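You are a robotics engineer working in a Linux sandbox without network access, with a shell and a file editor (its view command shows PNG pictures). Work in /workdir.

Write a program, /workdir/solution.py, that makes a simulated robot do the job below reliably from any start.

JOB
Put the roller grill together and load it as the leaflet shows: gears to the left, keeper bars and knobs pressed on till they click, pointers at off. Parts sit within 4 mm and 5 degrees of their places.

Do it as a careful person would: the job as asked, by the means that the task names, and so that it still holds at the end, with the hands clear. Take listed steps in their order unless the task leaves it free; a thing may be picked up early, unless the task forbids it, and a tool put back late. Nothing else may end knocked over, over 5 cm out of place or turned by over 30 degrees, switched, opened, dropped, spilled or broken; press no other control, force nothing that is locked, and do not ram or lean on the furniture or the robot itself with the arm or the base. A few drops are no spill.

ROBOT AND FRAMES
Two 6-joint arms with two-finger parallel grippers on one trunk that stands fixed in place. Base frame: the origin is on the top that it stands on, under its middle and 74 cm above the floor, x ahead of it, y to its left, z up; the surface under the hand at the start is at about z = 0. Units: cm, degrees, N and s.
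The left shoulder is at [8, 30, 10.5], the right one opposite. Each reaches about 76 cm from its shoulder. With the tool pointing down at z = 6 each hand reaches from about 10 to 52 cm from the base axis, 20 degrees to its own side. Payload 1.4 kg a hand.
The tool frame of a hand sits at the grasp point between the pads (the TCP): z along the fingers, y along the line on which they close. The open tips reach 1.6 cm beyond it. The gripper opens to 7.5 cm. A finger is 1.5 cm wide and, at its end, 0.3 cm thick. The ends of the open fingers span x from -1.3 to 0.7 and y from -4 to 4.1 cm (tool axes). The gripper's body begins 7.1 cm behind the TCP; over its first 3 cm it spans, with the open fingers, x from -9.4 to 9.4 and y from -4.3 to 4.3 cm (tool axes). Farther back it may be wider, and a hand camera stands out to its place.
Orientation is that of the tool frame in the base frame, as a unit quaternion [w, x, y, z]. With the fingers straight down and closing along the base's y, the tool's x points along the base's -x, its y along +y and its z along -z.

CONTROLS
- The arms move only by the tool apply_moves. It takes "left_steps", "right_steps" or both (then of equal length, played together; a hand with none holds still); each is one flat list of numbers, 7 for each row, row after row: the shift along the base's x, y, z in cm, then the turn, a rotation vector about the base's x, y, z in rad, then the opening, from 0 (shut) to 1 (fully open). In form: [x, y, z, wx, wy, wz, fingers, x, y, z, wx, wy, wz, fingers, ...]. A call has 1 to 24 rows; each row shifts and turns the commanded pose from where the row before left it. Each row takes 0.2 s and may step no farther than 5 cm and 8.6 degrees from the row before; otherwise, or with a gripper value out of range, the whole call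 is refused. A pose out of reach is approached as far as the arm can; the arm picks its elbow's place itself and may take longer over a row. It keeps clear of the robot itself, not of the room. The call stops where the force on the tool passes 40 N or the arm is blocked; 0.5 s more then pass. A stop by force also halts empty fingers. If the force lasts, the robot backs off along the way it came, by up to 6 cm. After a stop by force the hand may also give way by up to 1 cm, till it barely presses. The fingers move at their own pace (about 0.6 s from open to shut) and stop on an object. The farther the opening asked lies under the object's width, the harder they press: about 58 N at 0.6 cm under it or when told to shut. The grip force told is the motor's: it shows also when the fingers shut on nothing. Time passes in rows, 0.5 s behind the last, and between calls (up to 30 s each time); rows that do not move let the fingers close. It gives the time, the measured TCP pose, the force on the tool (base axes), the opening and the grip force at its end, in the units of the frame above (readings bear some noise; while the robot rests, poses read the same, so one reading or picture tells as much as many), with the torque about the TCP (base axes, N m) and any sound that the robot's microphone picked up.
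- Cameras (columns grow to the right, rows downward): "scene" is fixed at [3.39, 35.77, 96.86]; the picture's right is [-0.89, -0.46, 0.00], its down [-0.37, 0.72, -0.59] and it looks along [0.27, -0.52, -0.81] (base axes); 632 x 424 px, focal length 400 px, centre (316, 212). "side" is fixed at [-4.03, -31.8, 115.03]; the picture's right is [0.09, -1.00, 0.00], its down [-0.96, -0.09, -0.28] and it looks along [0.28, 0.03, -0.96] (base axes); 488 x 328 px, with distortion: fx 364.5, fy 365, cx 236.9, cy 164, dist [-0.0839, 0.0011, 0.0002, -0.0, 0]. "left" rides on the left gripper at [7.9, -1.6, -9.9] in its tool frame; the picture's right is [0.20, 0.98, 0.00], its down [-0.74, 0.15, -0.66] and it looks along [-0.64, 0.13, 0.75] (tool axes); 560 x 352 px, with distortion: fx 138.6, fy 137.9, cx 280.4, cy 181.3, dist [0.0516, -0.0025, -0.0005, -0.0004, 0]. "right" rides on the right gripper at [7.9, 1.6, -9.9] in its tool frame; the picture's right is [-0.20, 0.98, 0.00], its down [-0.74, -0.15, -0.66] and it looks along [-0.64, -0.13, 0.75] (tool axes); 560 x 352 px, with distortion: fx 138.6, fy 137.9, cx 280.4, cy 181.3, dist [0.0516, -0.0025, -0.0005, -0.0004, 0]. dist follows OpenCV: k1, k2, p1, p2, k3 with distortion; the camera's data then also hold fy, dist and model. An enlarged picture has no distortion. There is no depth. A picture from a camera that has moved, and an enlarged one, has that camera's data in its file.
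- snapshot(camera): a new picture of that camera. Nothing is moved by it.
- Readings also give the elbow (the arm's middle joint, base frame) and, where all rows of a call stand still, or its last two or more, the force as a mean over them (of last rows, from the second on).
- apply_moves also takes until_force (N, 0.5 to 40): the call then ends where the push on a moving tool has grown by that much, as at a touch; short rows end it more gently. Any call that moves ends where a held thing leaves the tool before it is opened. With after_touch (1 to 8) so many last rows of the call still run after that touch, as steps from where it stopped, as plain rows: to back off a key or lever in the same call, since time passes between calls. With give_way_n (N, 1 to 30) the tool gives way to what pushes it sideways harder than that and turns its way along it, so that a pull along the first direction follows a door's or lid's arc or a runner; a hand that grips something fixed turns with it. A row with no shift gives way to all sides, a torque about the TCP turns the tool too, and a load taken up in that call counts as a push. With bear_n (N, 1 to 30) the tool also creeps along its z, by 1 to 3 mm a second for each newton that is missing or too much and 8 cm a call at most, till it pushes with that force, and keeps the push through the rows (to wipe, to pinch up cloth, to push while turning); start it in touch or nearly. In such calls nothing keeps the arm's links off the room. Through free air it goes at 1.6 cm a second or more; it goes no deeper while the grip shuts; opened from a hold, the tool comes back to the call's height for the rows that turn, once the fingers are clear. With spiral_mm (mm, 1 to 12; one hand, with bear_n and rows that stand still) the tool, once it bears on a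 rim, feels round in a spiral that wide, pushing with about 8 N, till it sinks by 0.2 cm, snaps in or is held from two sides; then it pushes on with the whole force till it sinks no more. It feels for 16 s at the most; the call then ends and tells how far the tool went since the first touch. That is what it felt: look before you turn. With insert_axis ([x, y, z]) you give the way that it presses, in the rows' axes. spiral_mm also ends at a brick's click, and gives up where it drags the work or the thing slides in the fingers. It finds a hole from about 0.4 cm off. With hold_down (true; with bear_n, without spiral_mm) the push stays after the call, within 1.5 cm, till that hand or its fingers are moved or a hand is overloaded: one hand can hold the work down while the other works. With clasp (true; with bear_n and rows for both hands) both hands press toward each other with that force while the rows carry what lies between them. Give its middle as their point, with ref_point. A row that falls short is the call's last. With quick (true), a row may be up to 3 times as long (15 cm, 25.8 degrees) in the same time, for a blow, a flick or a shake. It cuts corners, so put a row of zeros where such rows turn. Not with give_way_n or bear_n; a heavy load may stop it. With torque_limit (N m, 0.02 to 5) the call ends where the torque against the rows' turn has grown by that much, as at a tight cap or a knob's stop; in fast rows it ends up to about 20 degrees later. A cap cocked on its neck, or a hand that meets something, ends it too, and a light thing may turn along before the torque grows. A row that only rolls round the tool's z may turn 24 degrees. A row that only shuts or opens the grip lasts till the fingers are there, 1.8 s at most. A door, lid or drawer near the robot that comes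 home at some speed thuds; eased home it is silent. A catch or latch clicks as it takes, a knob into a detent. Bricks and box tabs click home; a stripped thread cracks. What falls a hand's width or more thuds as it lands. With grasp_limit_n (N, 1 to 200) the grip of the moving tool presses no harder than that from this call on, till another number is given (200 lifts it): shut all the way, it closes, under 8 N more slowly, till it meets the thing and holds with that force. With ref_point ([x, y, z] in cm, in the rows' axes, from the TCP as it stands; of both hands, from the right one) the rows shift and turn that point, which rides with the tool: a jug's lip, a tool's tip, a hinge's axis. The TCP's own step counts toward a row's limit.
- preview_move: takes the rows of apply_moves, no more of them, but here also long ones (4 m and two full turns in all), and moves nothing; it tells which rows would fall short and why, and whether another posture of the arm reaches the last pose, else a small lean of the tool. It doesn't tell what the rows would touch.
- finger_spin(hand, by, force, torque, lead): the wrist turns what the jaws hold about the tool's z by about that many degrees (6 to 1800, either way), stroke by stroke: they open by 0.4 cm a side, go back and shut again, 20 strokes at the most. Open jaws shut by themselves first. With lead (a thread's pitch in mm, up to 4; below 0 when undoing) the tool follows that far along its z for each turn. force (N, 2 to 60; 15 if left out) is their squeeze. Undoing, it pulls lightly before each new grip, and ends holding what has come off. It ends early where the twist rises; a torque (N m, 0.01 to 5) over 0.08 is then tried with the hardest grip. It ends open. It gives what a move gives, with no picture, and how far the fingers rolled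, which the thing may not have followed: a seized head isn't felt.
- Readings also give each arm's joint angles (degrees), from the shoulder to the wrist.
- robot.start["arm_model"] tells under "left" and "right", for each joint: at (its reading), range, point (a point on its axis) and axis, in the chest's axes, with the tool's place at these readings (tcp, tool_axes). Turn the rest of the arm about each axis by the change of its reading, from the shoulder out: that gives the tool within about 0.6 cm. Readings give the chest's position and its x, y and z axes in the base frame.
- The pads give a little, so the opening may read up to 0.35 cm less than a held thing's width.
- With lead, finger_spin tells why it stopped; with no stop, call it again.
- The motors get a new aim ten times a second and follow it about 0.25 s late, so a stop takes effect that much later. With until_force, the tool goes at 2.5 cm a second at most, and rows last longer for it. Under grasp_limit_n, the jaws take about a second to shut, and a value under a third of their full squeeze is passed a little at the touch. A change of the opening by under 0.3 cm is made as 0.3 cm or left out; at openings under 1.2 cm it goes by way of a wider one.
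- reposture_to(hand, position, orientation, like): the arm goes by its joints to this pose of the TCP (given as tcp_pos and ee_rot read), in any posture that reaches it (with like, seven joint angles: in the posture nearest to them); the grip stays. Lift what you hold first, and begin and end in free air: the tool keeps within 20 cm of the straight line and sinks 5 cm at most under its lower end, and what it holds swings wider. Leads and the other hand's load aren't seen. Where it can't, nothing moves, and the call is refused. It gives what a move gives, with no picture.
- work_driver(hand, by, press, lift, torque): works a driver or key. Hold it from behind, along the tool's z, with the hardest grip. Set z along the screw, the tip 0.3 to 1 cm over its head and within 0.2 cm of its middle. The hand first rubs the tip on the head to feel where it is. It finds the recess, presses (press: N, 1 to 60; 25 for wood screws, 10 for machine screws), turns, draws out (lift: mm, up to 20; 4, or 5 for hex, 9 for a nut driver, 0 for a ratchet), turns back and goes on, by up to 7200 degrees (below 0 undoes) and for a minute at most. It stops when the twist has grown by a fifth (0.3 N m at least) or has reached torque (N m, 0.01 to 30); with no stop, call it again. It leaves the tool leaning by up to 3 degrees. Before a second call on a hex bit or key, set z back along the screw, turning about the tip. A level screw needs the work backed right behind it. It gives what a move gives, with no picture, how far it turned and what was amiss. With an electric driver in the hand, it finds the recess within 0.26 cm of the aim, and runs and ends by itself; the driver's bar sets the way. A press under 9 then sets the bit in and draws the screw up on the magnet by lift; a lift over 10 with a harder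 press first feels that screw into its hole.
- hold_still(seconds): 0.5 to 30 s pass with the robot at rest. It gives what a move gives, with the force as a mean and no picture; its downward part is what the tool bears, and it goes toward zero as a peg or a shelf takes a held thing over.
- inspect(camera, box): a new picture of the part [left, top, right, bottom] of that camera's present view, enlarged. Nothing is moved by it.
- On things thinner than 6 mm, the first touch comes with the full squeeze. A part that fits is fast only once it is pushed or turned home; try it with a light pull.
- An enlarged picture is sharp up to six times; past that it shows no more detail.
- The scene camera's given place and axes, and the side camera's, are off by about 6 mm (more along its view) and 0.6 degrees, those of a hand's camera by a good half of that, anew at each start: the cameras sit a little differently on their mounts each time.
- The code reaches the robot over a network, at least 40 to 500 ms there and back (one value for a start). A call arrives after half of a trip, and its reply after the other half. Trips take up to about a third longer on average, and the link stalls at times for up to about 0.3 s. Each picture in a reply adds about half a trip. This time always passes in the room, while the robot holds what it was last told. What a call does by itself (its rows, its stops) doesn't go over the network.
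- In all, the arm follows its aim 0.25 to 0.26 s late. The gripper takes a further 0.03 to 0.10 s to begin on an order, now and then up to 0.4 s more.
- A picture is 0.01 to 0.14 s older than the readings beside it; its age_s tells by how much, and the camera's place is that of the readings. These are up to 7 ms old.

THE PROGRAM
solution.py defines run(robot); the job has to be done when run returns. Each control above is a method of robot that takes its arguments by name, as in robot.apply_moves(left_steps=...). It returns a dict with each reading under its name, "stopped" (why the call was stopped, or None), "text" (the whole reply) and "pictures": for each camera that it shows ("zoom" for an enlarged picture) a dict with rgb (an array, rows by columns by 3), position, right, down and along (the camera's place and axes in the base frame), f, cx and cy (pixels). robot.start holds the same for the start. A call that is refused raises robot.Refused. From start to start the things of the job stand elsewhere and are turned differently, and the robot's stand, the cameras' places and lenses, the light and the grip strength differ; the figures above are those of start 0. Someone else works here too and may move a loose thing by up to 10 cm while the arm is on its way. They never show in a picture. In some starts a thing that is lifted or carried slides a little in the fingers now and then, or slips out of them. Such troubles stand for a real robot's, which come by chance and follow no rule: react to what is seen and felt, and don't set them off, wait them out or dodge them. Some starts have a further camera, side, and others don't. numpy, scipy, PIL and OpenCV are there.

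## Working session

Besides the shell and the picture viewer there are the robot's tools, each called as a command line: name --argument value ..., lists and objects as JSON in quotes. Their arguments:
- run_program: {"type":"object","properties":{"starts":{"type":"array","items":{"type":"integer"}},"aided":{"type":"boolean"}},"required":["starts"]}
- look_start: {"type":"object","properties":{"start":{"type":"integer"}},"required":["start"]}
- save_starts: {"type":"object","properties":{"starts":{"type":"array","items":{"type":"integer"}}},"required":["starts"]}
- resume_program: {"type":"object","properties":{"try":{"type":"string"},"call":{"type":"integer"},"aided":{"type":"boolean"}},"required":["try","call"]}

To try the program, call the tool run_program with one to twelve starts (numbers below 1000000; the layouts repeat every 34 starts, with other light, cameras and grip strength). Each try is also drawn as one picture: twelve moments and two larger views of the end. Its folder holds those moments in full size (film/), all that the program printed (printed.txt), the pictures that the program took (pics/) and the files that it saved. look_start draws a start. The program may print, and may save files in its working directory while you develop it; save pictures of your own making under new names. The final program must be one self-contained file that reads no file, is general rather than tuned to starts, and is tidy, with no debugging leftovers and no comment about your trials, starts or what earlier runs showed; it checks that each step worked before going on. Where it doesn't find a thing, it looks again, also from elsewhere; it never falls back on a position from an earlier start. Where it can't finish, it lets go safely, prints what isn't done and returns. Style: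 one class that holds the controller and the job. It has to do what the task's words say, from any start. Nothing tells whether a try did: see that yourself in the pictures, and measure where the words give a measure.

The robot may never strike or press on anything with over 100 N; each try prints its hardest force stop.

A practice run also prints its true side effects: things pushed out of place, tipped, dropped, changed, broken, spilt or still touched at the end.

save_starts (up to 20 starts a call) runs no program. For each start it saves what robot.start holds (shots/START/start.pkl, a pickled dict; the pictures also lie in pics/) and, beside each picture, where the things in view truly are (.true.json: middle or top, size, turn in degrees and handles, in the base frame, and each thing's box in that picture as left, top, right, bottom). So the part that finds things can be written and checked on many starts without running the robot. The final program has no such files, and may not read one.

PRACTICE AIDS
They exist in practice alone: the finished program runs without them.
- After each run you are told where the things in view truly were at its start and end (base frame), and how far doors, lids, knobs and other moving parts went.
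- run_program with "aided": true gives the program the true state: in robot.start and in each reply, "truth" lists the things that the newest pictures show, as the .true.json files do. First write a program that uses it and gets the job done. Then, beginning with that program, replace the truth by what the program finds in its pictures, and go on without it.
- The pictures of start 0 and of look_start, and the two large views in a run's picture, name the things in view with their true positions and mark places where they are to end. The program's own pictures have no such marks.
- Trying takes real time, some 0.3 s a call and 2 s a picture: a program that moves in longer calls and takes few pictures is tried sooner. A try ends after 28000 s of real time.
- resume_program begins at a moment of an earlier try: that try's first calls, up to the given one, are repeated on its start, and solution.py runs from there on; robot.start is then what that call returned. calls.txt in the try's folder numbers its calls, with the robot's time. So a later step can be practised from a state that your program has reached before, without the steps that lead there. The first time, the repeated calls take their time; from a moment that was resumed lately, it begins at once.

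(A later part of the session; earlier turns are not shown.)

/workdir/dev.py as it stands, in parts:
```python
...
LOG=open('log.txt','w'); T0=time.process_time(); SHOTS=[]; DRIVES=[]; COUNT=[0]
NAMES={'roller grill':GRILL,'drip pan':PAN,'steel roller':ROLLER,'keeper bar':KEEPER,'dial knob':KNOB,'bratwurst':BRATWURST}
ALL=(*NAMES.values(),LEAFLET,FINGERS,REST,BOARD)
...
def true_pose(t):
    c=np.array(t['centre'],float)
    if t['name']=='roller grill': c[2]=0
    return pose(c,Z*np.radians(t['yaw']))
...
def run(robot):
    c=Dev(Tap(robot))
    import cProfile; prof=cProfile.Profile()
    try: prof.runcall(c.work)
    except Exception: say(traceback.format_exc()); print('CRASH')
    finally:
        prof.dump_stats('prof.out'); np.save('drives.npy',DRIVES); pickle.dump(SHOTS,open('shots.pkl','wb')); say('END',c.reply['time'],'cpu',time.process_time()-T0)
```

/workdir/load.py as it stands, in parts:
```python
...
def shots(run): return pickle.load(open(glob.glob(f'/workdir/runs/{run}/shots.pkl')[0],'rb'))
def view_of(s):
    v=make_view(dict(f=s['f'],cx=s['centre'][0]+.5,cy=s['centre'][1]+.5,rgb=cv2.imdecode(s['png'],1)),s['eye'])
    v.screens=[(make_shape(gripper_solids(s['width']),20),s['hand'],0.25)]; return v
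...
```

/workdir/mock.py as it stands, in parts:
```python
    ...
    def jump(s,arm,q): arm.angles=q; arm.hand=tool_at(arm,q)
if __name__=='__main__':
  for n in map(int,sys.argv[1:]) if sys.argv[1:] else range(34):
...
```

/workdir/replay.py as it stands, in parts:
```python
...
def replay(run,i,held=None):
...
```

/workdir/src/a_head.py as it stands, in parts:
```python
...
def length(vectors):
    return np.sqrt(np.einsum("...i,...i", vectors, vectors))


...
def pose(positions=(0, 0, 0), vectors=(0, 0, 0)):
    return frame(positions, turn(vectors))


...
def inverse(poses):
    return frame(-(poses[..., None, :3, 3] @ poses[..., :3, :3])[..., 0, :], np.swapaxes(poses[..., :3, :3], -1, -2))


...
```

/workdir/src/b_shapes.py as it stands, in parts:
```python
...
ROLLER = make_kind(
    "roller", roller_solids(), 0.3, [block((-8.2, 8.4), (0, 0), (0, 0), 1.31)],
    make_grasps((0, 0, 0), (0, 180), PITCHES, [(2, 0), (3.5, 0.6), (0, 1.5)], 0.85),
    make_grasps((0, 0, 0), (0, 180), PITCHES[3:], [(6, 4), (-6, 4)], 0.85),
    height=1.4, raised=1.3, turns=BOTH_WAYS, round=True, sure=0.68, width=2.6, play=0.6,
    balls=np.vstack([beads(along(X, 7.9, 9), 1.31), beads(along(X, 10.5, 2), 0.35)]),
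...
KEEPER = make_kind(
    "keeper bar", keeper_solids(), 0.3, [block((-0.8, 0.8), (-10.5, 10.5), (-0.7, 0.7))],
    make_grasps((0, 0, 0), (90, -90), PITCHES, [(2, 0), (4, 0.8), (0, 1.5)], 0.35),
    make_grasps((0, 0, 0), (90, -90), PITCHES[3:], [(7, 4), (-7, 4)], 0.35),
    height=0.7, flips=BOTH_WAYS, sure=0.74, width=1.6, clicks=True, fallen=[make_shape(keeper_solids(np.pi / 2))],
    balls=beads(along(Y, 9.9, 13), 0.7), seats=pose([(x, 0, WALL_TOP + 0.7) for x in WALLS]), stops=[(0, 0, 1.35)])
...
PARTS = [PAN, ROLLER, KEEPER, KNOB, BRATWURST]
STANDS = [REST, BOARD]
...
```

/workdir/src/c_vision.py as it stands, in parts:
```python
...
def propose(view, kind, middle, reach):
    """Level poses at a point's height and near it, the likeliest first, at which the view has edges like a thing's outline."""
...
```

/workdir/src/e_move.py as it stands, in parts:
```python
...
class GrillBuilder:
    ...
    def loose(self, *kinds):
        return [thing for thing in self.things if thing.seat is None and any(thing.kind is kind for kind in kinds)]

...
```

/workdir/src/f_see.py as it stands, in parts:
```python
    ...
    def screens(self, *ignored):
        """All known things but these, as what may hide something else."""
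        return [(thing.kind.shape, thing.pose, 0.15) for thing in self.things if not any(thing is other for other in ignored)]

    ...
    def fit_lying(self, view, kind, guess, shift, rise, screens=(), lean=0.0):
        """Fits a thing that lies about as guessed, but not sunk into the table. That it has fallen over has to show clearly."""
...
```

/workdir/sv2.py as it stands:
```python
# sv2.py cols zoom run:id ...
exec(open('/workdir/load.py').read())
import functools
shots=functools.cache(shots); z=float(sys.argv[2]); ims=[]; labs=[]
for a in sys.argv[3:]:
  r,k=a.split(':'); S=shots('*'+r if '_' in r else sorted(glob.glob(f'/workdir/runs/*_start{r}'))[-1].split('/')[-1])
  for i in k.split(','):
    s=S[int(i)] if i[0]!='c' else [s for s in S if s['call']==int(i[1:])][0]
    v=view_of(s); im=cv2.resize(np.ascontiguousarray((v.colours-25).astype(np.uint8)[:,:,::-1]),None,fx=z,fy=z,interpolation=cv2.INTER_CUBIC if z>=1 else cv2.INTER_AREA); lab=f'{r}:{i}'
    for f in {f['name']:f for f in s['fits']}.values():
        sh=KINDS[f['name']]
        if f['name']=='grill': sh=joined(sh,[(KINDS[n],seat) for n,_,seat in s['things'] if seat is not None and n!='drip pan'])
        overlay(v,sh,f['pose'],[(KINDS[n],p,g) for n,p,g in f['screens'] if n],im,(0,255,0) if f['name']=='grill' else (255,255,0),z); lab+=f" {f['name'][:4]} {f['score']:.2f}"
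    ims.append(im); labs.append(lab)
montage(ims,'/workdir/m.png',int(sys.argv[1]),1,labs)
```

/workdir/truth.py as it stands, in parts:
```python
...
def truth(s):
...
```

View /workdir/m.png

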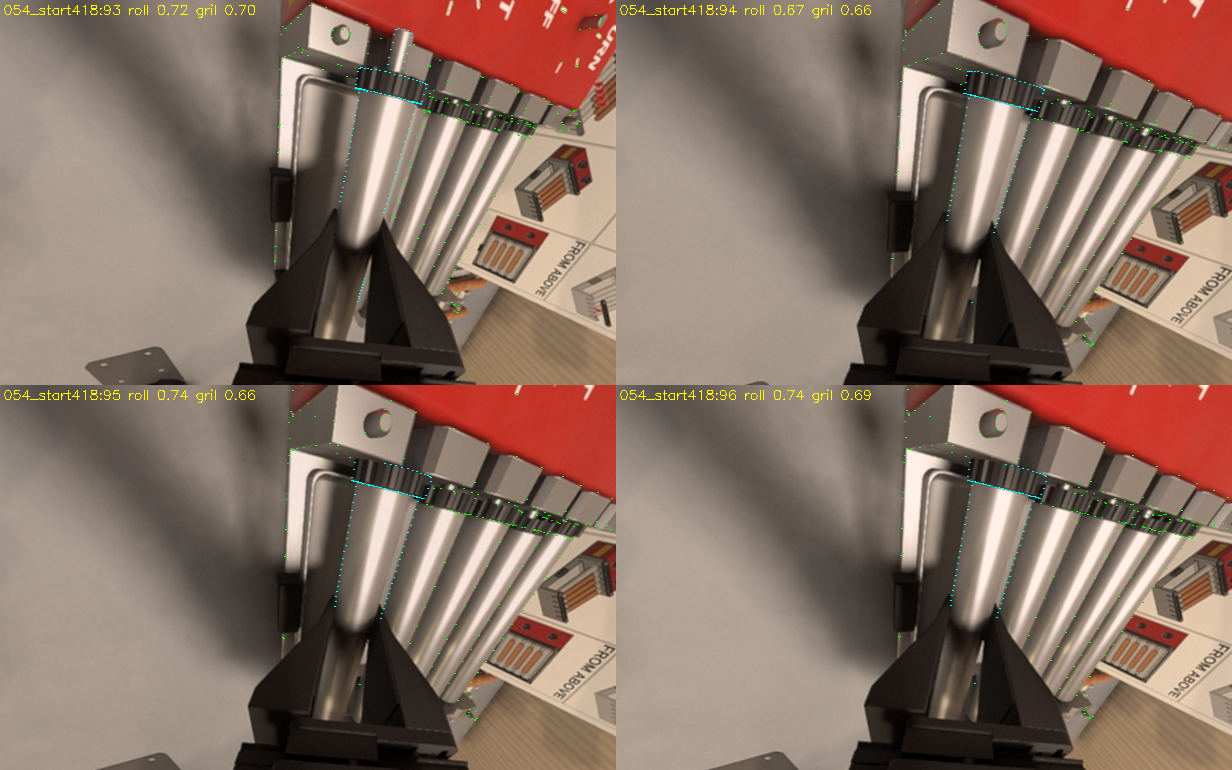

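```bash
cd /workdir; grep -H "GRILL moved" runs/0[2-5]*/log.txt | sed 's/.log.txt//' | tr -d '[]' | awk '{if ($4*$4+$5*$5>1.5) print}' | head -8; cat replay.py | head -50; python sv2.py 2 1.0 054_start431:19,20 054_start417:20,27
```

```text
runs/023_start3:380 GRILL moved -3.82 -4.12 0 0 0 2.1
runs/031_start18:267 GRILL moved -2.65 1.04 0 0 0 4.3
runs/040_start52:157 GRILL moved -0.43 -6.83 0 0 0 5
from mock import *
from load import shots,view_of,brief
ALLK={k.name:k for k in (*PARTS,*STANDS,GRILL,LEAFLET)}
def replay(run,i,held=None):
    S=shots(run); s=S[i]; n=int(run.split('start')[1])
    c=GrillBuilder(Record(start=pickle.load(open(f'/workdir/shots/{n%34}/start.pkl','rb')))); c.unseen=[]
    c.things=[Record(kind=ALLK[n],pose=p,seat=seat,score=0.8) for n,p,seat in s['things']]; c.grill=c.things[0]
    leaf=[t for t in c.things if t.kind is LEAFLET]
    if leaf: c.table=block((-6,74),leaf[0].pose[1,3]+np.array((-50,50)),(-50,50))
    for a in c.arms:
        last=[t for t in S[:i+1 or None] if t['arm']==a.name][-1]
        a.offsets,a.mount=last['offsets'],last['mount']; a.shift=last['hand'][:3,3]-tool_at(a,last['angles'])[:3,3]
        a.angles=last['angles'] if last is s else a.parked; a.hand=tool_at(a,a.angles); a.width=a.opening=last['width']
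    arm=[a for a in c.arms if a.name==s['arm']][0]
    if held:
        t=min(c.loose(held),key=lambda t:length(t.pose[:3,3]-arm.hand[:3,3])); t.grip=t.ideal=inverse(arm.hand)@t.pose; arm.load=t; arm.opening=0; t.origin=t.pose
    return c,arm,s
```

View /workdir/m.png

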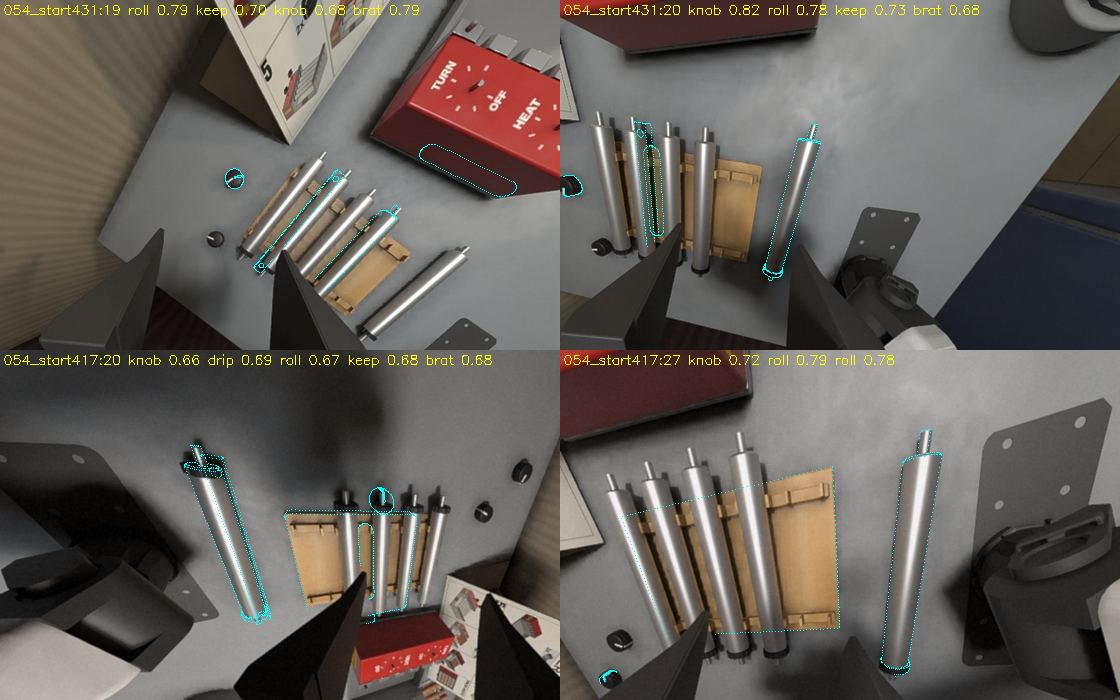

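```bash
cd /workdir; cat > t85.py <<'EOF'
from replay import *
np.set_printoptions(precision=2,suppress=True,linewidth=190)
def one(run,i,verbose=True):
    c,arm,s=replay(run,i); n=int(run.split('start')[1])%34; v=view_of(s); v.screens+=c.screens(*c.loose(*PARTS,*STANDS))
    tr=truth(n); G=c.grill.pose@inverse(true_pose(tr['roller grill'][0])); T=[G@true_pose(t) for t in tr['steel roller']]
    kind=ROLLER; guesses=propose(v,kind,s['spot']+(kind.height+kind.raised/2)*Z,26); out=[]
    for t in T:
        if np.abs(t[:2,3]-s['spot'][:2]).max()>26: continue
        f=c.fit_lying(v,kind,t,0.35,0.3)
        if f.share<0.3: continue
        near=[(k,g) for k,g in enumerate(guesses) if length((inverse(t)@g)[:2,3]*(0.5,1))<1.3 and abs((inverse(t)@g)[1,0])<0.15]
        o=f'true {f.score:.2f}/{f.share:.2f}'
        for k,g in near[:2]:
            r=c.fit_lying(v,kind,g,0.35,0.2+kind.raised/2); o+=f" #{k}{'' if (inverse(t)@g)[0,0]>0 else 'flip'} {r.score:.2f}/{r.share:.2f} dz{r.pose[2,3]-t[2,3]:.1f}"
        out.append(o)
    print(run[-3:],i,len(guesses),' | '.join(out))
if __name__=='__main__':
  for a in sys.argv[1:]:
    r,k=a.split(':')
    for i in k.split(','): one(r,int(i))
EOF
python t85.py 054_start431:19,20,21,25,29 054_start417:19,20,27,30 054_start415:19,20,26,29 054_start420:19,20,23,27
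```

```text
431 19 163 true 0.79/0.58 #9flip 0.65/0.70 dz-0.5 #25 0.79/0.57 dz-0.7 | true 0.76/0.55 | true 0.72/0.84 | true 0.70/1.00 #0 0.67/1.00 dz-0.1
431 20 164 true 0.76/1.00 #2 0.78/1.00 dz0.4 #13flip 0.64/1.00 dz-0.3 | true 0.79/1.00 #0 0.68/1.00 dz0.1 #4flip 0.57/1.00 dz-0.3 | true 0.73/0.69 | true 0.77/0.66 | true 0.73/1.00 #3 0.64/0.98 dz-0.8 #5flip 0.61/1.00 dz-0.9
431 21 117 true 0.77/1.00 #1 0.77/1.00 dz0.2 #6flip 0.65/1.00 dz0.6 | true 0.78/0.78 | true 0.76/1.00 #0 0.69/1.00 dz-1.2 | true 0.75/0.84 | true 0.70/0.63
431 25 135 true 0.65/0.66 #8 0.66/0.66 dz-0.3 #61flip 0.67/0.60 dz-0.5 | true 0.77/0.61 #17 0.75/0.60 dz-0.8 #82flip 0.70/0.52 dz-0.9 | true 0.77/0.55 #84flip 0.67/0.57 dz-0.9 | true 0.76/0.76 #6 0.76/0.78 dz-1.1 #13 0.61/0.90 dz-0.8
431 29 110 true 0.37/0.50
417 19 163 true 0.68/0.78 #27flip 0.81/0.67 dz-0.1 | true 0.68/0.74 | true 0.71/0.68 #24 0.65/0.68 dz-0.5 | true 0.77/0.75 #60flip 0.64/0.67 dz-1.3
417 20 169 true 0.77/1.00 #0 0.78/1.00 dz0.1 #4flip 0.67/1.00 dz0.7 | true 0.80/0.64 | true 0.60/1.00 #5flip 0.65/1.00 dz-0.0 | true 0.69/1.00 #2 0.62/1.00 dz0.2 #6flip 0.65/1.00 dz0.3 | true 0.68/1.00 #3 0.67/1.00 dz-1.3
417 27 136 true 0.79/0.88 #6 0.79/0.86 dz0.4 #8flip 0.58/0.95 dz0.5 | true 0.81/1.00 #1 0.81/1.00 dz0.1 #5flip 0.52/1.00 dz-1.6 | true 0.77/1.00 #3 0.64/1.00 dz-0.4 #4flip 0.57/1.00 dz-1.1 | true 0.74/0.66 #7 0.65/0.79 dz-0.7 | true 0.76/0.59 #32 0.66/0.59 dz-1.0
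417 30 178 true 0.78/1.00 #1 0.79/1.00 dz0.2 #12flip 0.63/1.00 dz0.8 | true 0.82/0.88 #5 0.81/0.89 dz-0.4 | true 0.78/0.82 #11 0.79/0.83 dz-0.5 | true 0.77/0.76 #19 0.61/0.77 dz-1.3 #34flip 0.74/0.65 dz-0.3 | true 0.73/0.70
415 19 162 true 0.79/0.76 #10 0.79/0.74 dz0.1 | true 0.76/0.95 #2 0.76/0.94 dz0.1 | true 0.66/1.00 #0 0.65/1.00 dz-0.6 #3flip 0.60/1.00 dz-1.4
415 20 191 true 0.77/1.00 #2 0.76/1.00 dz0.0 #5flip 0.65/1.00 dz-0.5 | true 0.73/1.00 #1 0.73/1.00 dz-0.2 #6flip 0.47/0.98 dz-1.0 | true 0.79/0.84 #9flip 0.56/0.73 dz-0.9 | true 0.83/0.63 | true 0.80/0.59
415 26 125 true 0.81/0.42 | true 0.77/0.70 | true 0.84/0.85 #2 0.83/0.85 dz0.1 #3flip 0.67/0.96 dz0.1 | true 0.82/0.51 | true 0.79/1.00 #0 0.66/1.00 dz-0.9 #1flip 0.51/1.00 dz-1.7
415 29 139 true 0.79/1.00 #1 0.68/1.00 dz-0.1 #3flip 0.62/1.00 dz-0.1 | true 0.82/1.00 #0 0.66/1.00 dz-0.1 #2flip 0.59/1.00 dz-1.3
420 19 165 true 0.76/0.84 #23flip 0.63/0.83 dz0.1 | true 0.78/0.95 #4 0.68/0.95 dz-1.6 #14flip 0.64/0.95 dz-0.0 | true 0.68/1.00 #0 0.68/1.00 dz-0.7 #7flip 0.62/1.00 dz-1.2 | true 0.70/1.00 #1 0.59/1.00 dz-0.3 #8flip 0.58/1.00 dz0.0
420 20 163 true 0.81/1.00 #0 0.81/1.00 dz0.6 #4flip 0.71/1.00 dz0.6 | true 0.77/1.00 #2 0.77/1.00 dz0.5 #3flip 0.60/1.00 dz0.3 | true 0.78/1.00 #1 0.78/1.00 dz0.4 #5flip 0.62/1.00 dz0.3 | true 0.73/0.54
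420 23 135 true 0.77/0.59 #15flip 0.68/0.68 dz0.5 #62 0.74/0.59 dz0.5 | true 0.68/0.77 #1 0.72/0.77 dz-0.9 #2 0.63/0.83 dz-0.4 | true 0.68/0.71 | true 0.73/0.38
420 27 142 true 0.81/0.62 #1flip 0.60/0.75 dz0.7 #12 0.58/0.63 dz-1.1 | true 0.79/0.57 #16 0.78/0.58 dz-0.2 | true 0.83/0.53 | true 0.76/0.77 #0 0.76/0.77 dz-0.3 | true 0.77/0.78 #2 0.66/0.78 dz-0.5
```

```bash
cd /workdir; grep "survey\|astray\|PLAN keep\|SETBACK" runs/054_start417/log.txt | sed 's/missing//; s/, //g; s/survey //; s/PLAN keeper bar/P/; s/SETBACK.*/SETBACK/; s/^\[[0-9]*\] //; s/ -\?0\] /]/' | tail -n +16 | tr '\n' ';' | cut -c1-2000; echo; grep FOUND runs/054_start417/log.txt | grep -o "keep[^k]*\]0\.[0-9]*" | cut -d']' -f1,2 | cut -c1-30 | sort | uniq -c | head; python - <<'EOF'
from replay import *
S=shots('054_start417'); K=pose((8.5,-52.6,0.7),Z*np.radians(54)); out=[]
for i,s in enumerate(S):
    if s['tag']=='survey' and length(s['spot'][:2]-K[:2,3])<30:
        c,arm,s=replay('054_start417',i); v=view_of(s); v.screens+=c.screens(*c.loose(*PARTS,*STANDS)); f=c.fit_lying(v,KEEPER,K,0.6,0.3)
        g=propose(v,KEEPER,s['spot']+0.7*Z,26); r=[k for k,q in enumerate(g) if length(q[:2,3]-K[:2,3])<2.5 and abs((inverse(K)@q)[1,0])<0.15]
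        out.append(f"{i}{s['spot'][:2].round()} {f.score:.2f}/{f.share:.2f} {r[:1]}")
print('; '.join(out))
EOF
```

```text
v92 [20 -33] [0110000];astray v95 [20 -33 0];v96 [52 -44] [0110000];v97 [52 24] [0110000];v98 [16 12] [0110000];v99 [52 -28] [0110000];v100 [24 44] [0110000];v101 [24 -32] [0110000];astray v104 [34 -4 0];SETBACK;v106 [20 -33] [0110000];astray v109 [20 -33 0];v110 [52 40] [0110000];v111 [44 20] [0010000];v112 [16 -48] [0010000];v113 [48 -32] [0010000];v114 [16 44] [0010000];v115 [12 8] [0010000];P right 0.65 [28.2 -46.3 0.9 95];SETBACK;v137 [28 -46] [0010000];astray v140 [28 -46 0];v141 [24 28] [0010000];v142 [52 -44] [0010000];v143 [16 -12] [0010000];v144 [48 40] [0010000];v145 [32 -32] [0010000];v146 [16 48] [0010000];astray v149 [34 -4 -0];SETBACK;v151 [28 -46] [0010000];astray v154 [28 -46 0];v155 [52 20] [0010000];v156 [16 12] [0010000];v157 [24 40] [0010000];v158 [16 -48] [0010000];v159 [56 -28] [0010000];v160 [52 44] [0010000];astray v163 [34 -4 -0];SETBACK;v165 [28 -46] [0000000];v166 [18 -43] [0000000];v167 [52 -47] [0000000];v168 [49 24] [0000000];v169 [16 28] [0000000];astray v172 [34 -4][6.54 -52.97 1.05 0 0 52.2]0.77;P right 0.15 [6.5 -53 1.1 52];

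      1 keep[28.2 -46.3 0.9 95]0.84
      3 keep[28.2 -46.3 0.9 95]0.84 br
      1 keep[28.2 -46.3 0.9 95]0.84 ro
      2 keep[6.5 -53 1.1 52]0.77 saus[
      1 keep[7 -53 1.1 52]0.84
17[ 22. -42.] 0.86/0.56 [8]; 24[ 16. -48.] 0.84/1.00 [0]; 92[ 20. -33.] 0.50/1.00 [1]; 101[ 24. -32.] 0.00/0.00 []; 106[ 20. -33.] 0.84/0.29 [26]; 112[ 16. -48.] 0.83/0.66 [1]; 137[ 28. -46.] 0.24/0.15 []; 151[ 28. -46.] 0.00/0.00 []; 158[ 16. -48.] 0.81/0.43 []; 165[ 28. -46.] 0.36/1.00 [0]; 166[ 18. -43.] 0.36/1.00 [0]
```

```bash
cd /workdir && ls && cat mk.sh mkfinal.sh && wc -l src/*
```

```text
__pycache__
a.txt
b.txt
cal1.pkl
cal9.pkl
cand_102.pkl
cand_104.pkl
cand_106.pkl
cand_109.pkl
cand_110.pkl
cand_112.pkl
cand_114.pkl
cand_116.pkl
cand_119.pkl
cand_123.pkl
cand_128.pkl
cand_131.pkl
d1.py
d2.py
d3.py
d4.py
d5.py
d6.py
d7.out
d7.py
d8.py
d9.py
dev.py
drift.pkl
e1.py
e2.py
e3.py
e4.py
ed.py
explib.py
gp.pkl
ih_any.npy
ih_tone.npy
inhand.pkl
kin.py
kn_(1.59, 0.14).npy
kn_box.npy
kn_old.npy
knobs.pkl
leaf.pkl
leafims.pkl
lg.py
lg.sh
ll.sh
load.py
m.png
m2.png
mk.sh
mkexp.sh
mkfinal.sh
mock.py
mock_a.txt
mock_b.txt
mock_new.txt
mock_old.txt
montage.py
ms.py
old
p1.py
p10.py
p11.py
p12.py
p13.py
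p14.py
p15.py
p16.py
p17.py
p18.py
p19.py
p2.py
p20.py
p21.py
p22.py
p23.py
p24.py
p25.py
p3.py
p4.py
p5.py
p7.py
p8.py
p9.py
pfit.py
pics
plot.py
replay.py
runs
shots
solution.py
sq.py
src
start0
sv.py
sv2.py
t1.py
t10.py
t11.py
t12.py
t13.py
t14.py
t15.py
t16.py
t17.py
t18.py
t19.py
t2.py
t20.py
t21.py
t22.py
t23.py
t24.py
t25.py
t26.py
t27.py
t28.py
t29.py
t3.py
t30.py
t31.py
t32.py
t33.py
t34.py
t35.py
t36.py
t37.py
t38.py
t39.py
t4.py
t40.py
t41.py
t42.py
t43.py
t44.py
t45.py
t46.py
t47.py
t48.py
t49.py
t5.py
t50.py
t51.py
t52.py
t53.py
t54.py
t6.py
t60.py
t61.py
t62.py
t63.py
t64.py
t65.py
t66.py
t67.py
t68.py
t69.py
t7.py
t70.py
t71.py
t72.py
t72a.txt
t72b.txt
t73.py
t8.py
t80.py
t81.py
t82.py
t83.py
t84.py
t85.py
t9.py
top.py
truth.py
ver_102.pkl
ver_104.pkl
ver_106.pkl
ver_109.pkl
ver_110.pkl
ver_112.pkl
ver_114.pkl
ver_116.pkl
ver_119.pkl
ver_123.pkl
ver_128.pkl
ver_131.pkl
vis0.py
x0.py
x1.py
x10.py
x11.py
x12.py
x13.py
x14.py
x15.py
x2.py
x3.py
x4.py
x5.py
x6.py
x7.py
x8.py
x9.py
xr.py
xt.py
#!/bin/bash
cat /workdir/src/[a-y]_*.py /workdir/dev.py /workdir/$1 > /workdir/solution.py; python -m py_compile /workdir/solution.py
#!/bin/bash
cd /workdir
{ cat src/[a-y]_*.py; printf '\n\ndef run(robot):\n    GrillBuilder(robot).work()\n'; } > solution.py
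python -m py_compile solution.py
  179 src/a_head.py
  234 src/b_shapes.py
  192 src/c_vision.py
  123 src/d_arm.py
  253 src/e_move.py
  357 src/f_see.py
   84 src/g_plan.py
  298 src/h_job.py
 1720 total
```

```bash
cd /workdir && cat src/a_head.py src/g_plan.py
```

```text
"""Puts the roller grill together and loads it: pan, rollers, keeper bars, knobs, bratwursts.

Lengths are in cm, angles in radians, and poses are 4 x 4 matrices (or stacks of them).
The grill's frame has x to its right, y to its back and z up, with the origin under its middle.
"""
import contextlib
import functools
import itertools
import re
from types import SimpleNamespace as Record

import cv2
import numpy as np
from scipy import ndimage
from scipy.linalg import block_diag
from scipy.spatial import ConvexHull
from scipy.spatial.transform import Rotation

# ---------------------------------------------------------------- geometry

X, Y, Z = np.eye(3)
DEGREE = np.pi / 180
BRIGHT, DARK, ANY = (0.58, 0.58, 0.58), (-0.58, -0.58, -0.58), (0, 0, 0)
REDDISH, WOODEN = (0.9, -0.45, -0.45), (0.8, 0.1, -0.9)


def length(vectors):
    return np.sqrt(np.einsum("...i,...i", vectors, vectors))


def unit(vectors):
    return vectors / np.maximum(length(vectors), 1e-9)[..., None]


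def turn(vectors):
    """The rotation matrices of rotation vectors."""
    vectors = np.asarray(vectors, float)
    share = length(vectors)[..., None, None] / np.pi
    cross = vectors[..., [[0, 2, 1], [2, 0, 0], [1, 0, 0]]] * [[0, -1, 1], [1, 0, -1], [-1, 1, 0]]
    return np.eye(3) + np.sinc(share) * cross + np.sinc(share / 2) ** 2 / 2 * (cross @ cross)


def frame(positions, matrices):
    result = np.zeros(np.broadcast_shapes(np.shape(positions)[:-1], np.shape(matrices)[:-2]) + (4, 4))
    result[..., :3, :3], result[..., :3, 3], result[..., 3, 3] = matrices, positions, 1
    return result


def pose(positions=(0, 0, 0), vectors=(0, 0, 0)):
    return frame(positions, turn(vectors))


def spins(axis, angles):
    return pose(vectors=np.multiply.outer(angles, axis))


def inverse(poses):
    return frame(-(poses[..., None, :3, 3] @ poses[..., :3, :3])[..., 0, :], np.swapaxes(poses[..., :3, :3], -1, -2))


def carry(poses, points):
    moved = np.atleast_2d(points) @ np.swapaxes(poses[..., :3, :3], -1, -2) + poses[..., None, :3, 3]
    return moved if np.ndim(points) > 1 else moved[..., 0, :]


def twist(poses):
    """Position and rotation vector of poses, as six numbers each."""
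    return np.concatenate([poses[..., :3, 3], Rotation.from_matrix(poses[..., :3, :3]).as_rotvec()], axis=-1)


def untwist(numbers):
    return pose(numbers[..., :3], numbers[..., 3:])


def heading(poses):
    return np.arctan2(poses[..., 1, 0], poses[..., 0, 0])


def box(xs, ys, zs):
    return np.array(list(itertools.product(xs, ys, zs)), float)


def lathe(profile, axis=2, at=(0, 0, 0), sides=24):
    """Points of a body of revolution; the profile lists (place along the axis, radius)."""
    angles = (np.arange(sides) + 0.5) * 2 * np.pi / sides
    points = [(radius * np.cos(a), radius * np.sin(a), along) for along, radius in profile for a in angles]
    return np.roll(points, axis + 1, axis=1) + at


def rounded(xs, ys, zs, radius):
    """Points of a box with rounded edges."""
    ball = unit(np.array([d for d in itertools.product((-1, -0.41, 0, 0.41, 1), repeat=3) if max(map(abs, d)) == 1]))
    corners = box(*[(low + radius, high - radius) for low, high in (xs, ys, zs)])
    return (corners[:, None] + radius * ball).reshape(-1, 3)


def make_shape(solids, spacing=0.3):
    """A union of convex solids, each given as (points, tone): its faces and samples along its edges.

    The tone says how the solid's colour differs from what lies around it.
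    """
    planes, rows, balls = [], [], []
    for points, tone in solids:
        hull = ConvexHull(points)
        planes.append(np.unique(hull.equations.round(4), axis=0))
        middle = (points.min(0) + points.max(0)) / 2
        balls.append(np.r_[middle, length(points - middle).max()])
        for face, corner in itertools.product(range(len(hull.simplices)), range(3)):
            other = hull.neighbors[face, corner]
            first, second = hull.equations[[face, other], :3]
            if other < face or first @ second > 0.9995:
                continue
            a, b = points[np.delete(hull.simplices[face], corner)]
            count = int(length(b - a) / spacing) + 1
            rows += [np.hstack([a + (b - a) * (k + 0.5) / count, (b - a) / count, first, second, tone]) for k in range(count)]
    points, steps, first, second, tones = np.split(np.array(rows), 5, axis=1)
    return Record(planes=planes, balls=np.array(balls), points=points, steps=steps, first=first, second=second, tones=tones,
                  corners=box(*zip(points.min(0), points.max(0))))


def hidden(shape, eye, points, grow=-0.03):
    """Which points the shape hides from the eye; all in the shape's frame."""
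    rays = points - eye
    centres = shape.balls[:, :3] - eye
    along = np.clip(unit(rays) @ centres.T, 0, length(rays)[:, None])
    passes = length(centres) ** 2 - 2 * along * (unit(rays) @ centres.T) + along ** 2 < (shape.balls[:, 3] + max(grow, 0)) ** 2
    result = np.zeros(len(points), bool)
    for index in np.flatnonzero(passes.any(0)):
        planes, near = shape.planes[index], np.flatnonzero(passes[:, index] & ~result)
        outside = planes[:, :3] @ eye + planes[:, 3] - grow
        slope = rays[near] @ planes[:, :3].T
        crossing = -outside / np.where(np.abs(slope) < 1e-9, 1e-9, slope)
        enters = np.where(slope <= -1e-9, crossing, 0).max(1, initial=0)
        leaves = np.where(slope > -1e-9, crossing, 1).min(1, initial=1)
        result[near] = enters < leaves
    return result


def joined(shape, riders):
    """A shape with other shapes on it, each given as (shape, pose)."""
    parts = [(shape, np.eye(4)), *riders]
    turned = {name: np.vstack([getattr(part, name) @ place[:3, :3].T for part, place in parts]) for name in ("steps", "first", "second")}
    return Record(planes=[faces @ inverse(place) for part, place in parts for faces in part.planes],
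                  balls=np.vstack([np.c_[carry(place, part.balls[:, :3]), part.balls[:, 3]] for part, place in parts]),
                  points=np.vstack([carry(place, part.points) for part, place in parts]),
                  tones=np.vstack([part.tones for part, _ in parts]), corners=shape.corners, **turned)


def toneless(shape):
    """A shape as it shows against any background: only its bright marks keep their tone."""
    return Record(**{**vars(shape), "tones": shape.tones * (shape.tones == BRIGHT)})


def block(xs, ys, zs, radius=0.0):
    """A box with a rounded skin of this thickness, as an obstacle: its middle, half sizes and skin."""
    return np.r_[np.mean([xs, ys, zs], axis=1), np.ptp([xs, ys, zs], axis=1) / 2, radius]


def around(blocks):
    """The smallest block that holds all of these."""
    middles, halves = np.array(blocks)[:, :3], np.array(blocks)[:, 3:6] + np.array(blocks)[:, 6:]
    return block(*zip((middles - halves).min(0), (middles + halves).max(0)))


def distance(points, blocks):
    """How far points lie outside the nearest of these blocks; negative inside."""
    result = np.inf
    for item in blocks:
        a, b, c = (np.abs(points[..., k] - item[k]) - item[3 + k] for k in range(3))
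        outside = np.sqrt(np.maximum(a, 0) ** 2 + np.maximum(b, 0) ** 2 + np.maximum(c, 0) ** 2)
        result = np.minimum(result, outside + np.minimum(np.maximum(np.maximum(a, b), c), 0) - item[6])
    return result


def beads(points, radius=0.0):
    """Balls of one radius at these points, which stand for a moving body in clearance checks."""
    return np.c_[points, np.full(len(points), radius)]


    # ------------------------------------------------------------ choosing arm and grasp

    def reach_costs(self, arm, tools, rise, upright):
        """What it costs to bring the hand down to these poses from so high above, and the joint angles on the way."""
        angles, spare = angles_for(arm, np.stack([backed_off(tools, share * rise, upright) for share in (0, 0.5, 1)], axis=-3))
        spare = spare.min(-1) / DEGREE
        costs = 3 * np.exp(-np.maximum(spare, 0) / 5) + 10 * np.maximum(2 - spare, 0)
        costs += (np.arccos(np.clip(-tools[..., 2, 2], -1, 1)) / 0.8) ** 2 + (tools[..., 2, 1] / 0.35) ** 2
        return np.where(spare > 0, costs, np.inf), angles

    def stations(self, arm, thing, place, grasps, rise, gap):
        """For each grasp, the cost and the tool pose of the best way to get at the thing in this place."""
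        kind, floor = thing.kind, min(place[2, 3] - thing.kind.height, 0.65)
        tools = place @ alike(kind)[:, None] @ grasps
        tips = carry(tools, box((-0.8, 0.7), np.array([-0.5, 0.5]) * (kind.width + gap + 0.5), [1.45]))
        lack = np.clip(floor - tips[..., 2].min(-1), 0, 0.35)
        tools = backed_off(tools, lack[..., None])
        costs, angles = self.reach_costs(arm, tools, rise, upright=place is not thing.pose)
        costs += 6 * lack + sum(3 * np.exp(-length((tools - past)[..., :3, :] * (2, 2, 2, 0.25)).sum(-1) ** 2) for past in self.tried)
        possible = np.isfinite(costs)
        gaps = self.clearance(arm, angles[possible], kind.width + gap, ignored=thing, floor=floor, planned=True)[1]
        fingers, body = gaps[..., :FINGER_BEADS].min((1, 2)), gaps[..., FINGER_BEADS:].min((1, 2))
        costs[possible] += 3 * np.maximum(1 - fingers / 0.35, 0) ** 2 + 120 * np.maximum(-0.08 - fingers, 0)
        costs[possible] += 9 * np.maximum(1 - body / 1.5, 0) ** 2 + 60 * np.maximum(-body, 0)
        best = costs.argmin(0), np.arange(len(grasps))
        return costs[best], tools[best]

    def seat_stations(self, arm, thing, seat, grasps):
        kind = thing.kind
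        return self.stations(arm, thing, self.grill.pose @ pose(kind.drop * Z) @ seat, grasps, kind.stops[0][2] + 0.7, kind.play)

    def in_grill(self, thing):
        return distance(carry(inverse(self.grill.pose), thing.pose[:3, 3]), [around(GRILL.blocks)]) < 1

    def plan(self, things, seat):
        """The cheapest way to get one of these things to the seat, if need be by laying it down on the way."""
        require(things, "it can't be found")
        kind, plans = things[0].kind, []
        ends = np.array([self.seat_stations(arm, things[0], seat, kind.grasps)[0] + kind.barred for arm in self.arms])
        for thing in things:
            rise = max(LIFT, self.in_grill(thing) * (WALL_TOP + 2 - thing.pose[2, 3]))
            starts, tools = map(np.array, zip(*[self.stations(arm, thing, thing.pose, kind.grasps, rise, kind.gap) for arm in self.arms]))
            plans.append(Record(thing=thing, rise=rise, starts=starts + kind.costs, tools=tools, totals=starts + kind.costs + ends, spot=None))
        best = min(plans, key=lambda plan: plan.totals.min())
        easiest = min(plans, key=lambda plan: plan.starts.min())
        if best.totals.min() > min(easiest.starts.min() + (ends + kind.costs).min() + RELAY_COST, HOPELESS):
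            best = min([best, *self.relays(easiest, ends + kind.costs)], key=lambda plan: plan.totals.min())
        require(best.totals.min() < HOPELESS, f"no hand can get the {kind.name} to its place")
        number, index = np.unravel_index(best.totals.argmin(), best.totals.shape)
        best.arm, best.grasp = self.arms[number], inverse(best.thing.pose) @ best.tools[number, index]
        return best

    def relays(self, plan, ends):
        """Plans that lay the thing on a free spot of the table, from where another grasp can take it on."""
        thing, kind = plan.thing, plan.thing.kind
        for spot, cost in self.free_spots(thing, [(plan.starts, kind.grasps), (ends, kind.grasps)]):
            there = np.array([self.stations(arm, thing, spot, kind.grasps, LIFT, kind.gap)[0] for arm in self.arms])
            totals = plan.starts + there + (there + ends).min() + cost + RELAY_COST - 2
            yield Record(**{**vars(plan), "totals": totals, "spot": spot})

    def free_spots(self, thing, needs):
        """Some free places for a thing on the table, each with a cost for its tightness.

        They suit all the needs, each of which gives the costs of some grasps for both arms, and these grasps.
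        """
        kind, shifts = thing.kind, range(-6, 7, 2)
        middles = np.vstack([box(range(8, 52, 3), range(-54, 55, 4), [0]) + self.table[1] * Y, box(shifts, shifts, [0]) + thing.pose[:3, 3] * (1, 1, 0)])
        spots = (pose(middles + kind.height * Z)[:, None] @ spins(Z, heading(thing.pose) + np.radians(range(0, 360, 20)))).reshape(-1, 4, 4)
        points = carry(spots, kind.balls[:, :3])
        gaps = np.minimum(distance(points, ROOM + FEET), -3 - distance(points, [self.table]))
        for other in self.things + [ghost for ghost in self.ghosts if self.missing(ghost.kind)]:
            if other is not thing:
                gaps = np.minimum(gaps, distance(carry(inverse(other.pose), points), [around(other.kind.blocks)]))
        gaps = (gaps - kind.balls[:, 3]).min(1)
        spots, tightness = spots[gaps > 1], 6 / gaps[gaps > 1]
        totals = tightness
        for costs, grasps in needs:
            options = [self.reach_costs(arm, spots @ grasps[index], LIFT, True)[0] + own[index]
                       for arm, own in zip(self.arms, costs) for index in np.argsort(own)[:16]]
            totals = totals + np.min(options, axis=0)
        order = np.argsort(totals)[:np.sum(totals < HOPELESS)]
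        chosen = order[[rank for rank in np.unique(np.geomspace(1, 600, 26).astype(int)) - 1 if rank < len(order)]]
        return list(zip(spots[chosen], tightness[chosen]))
```

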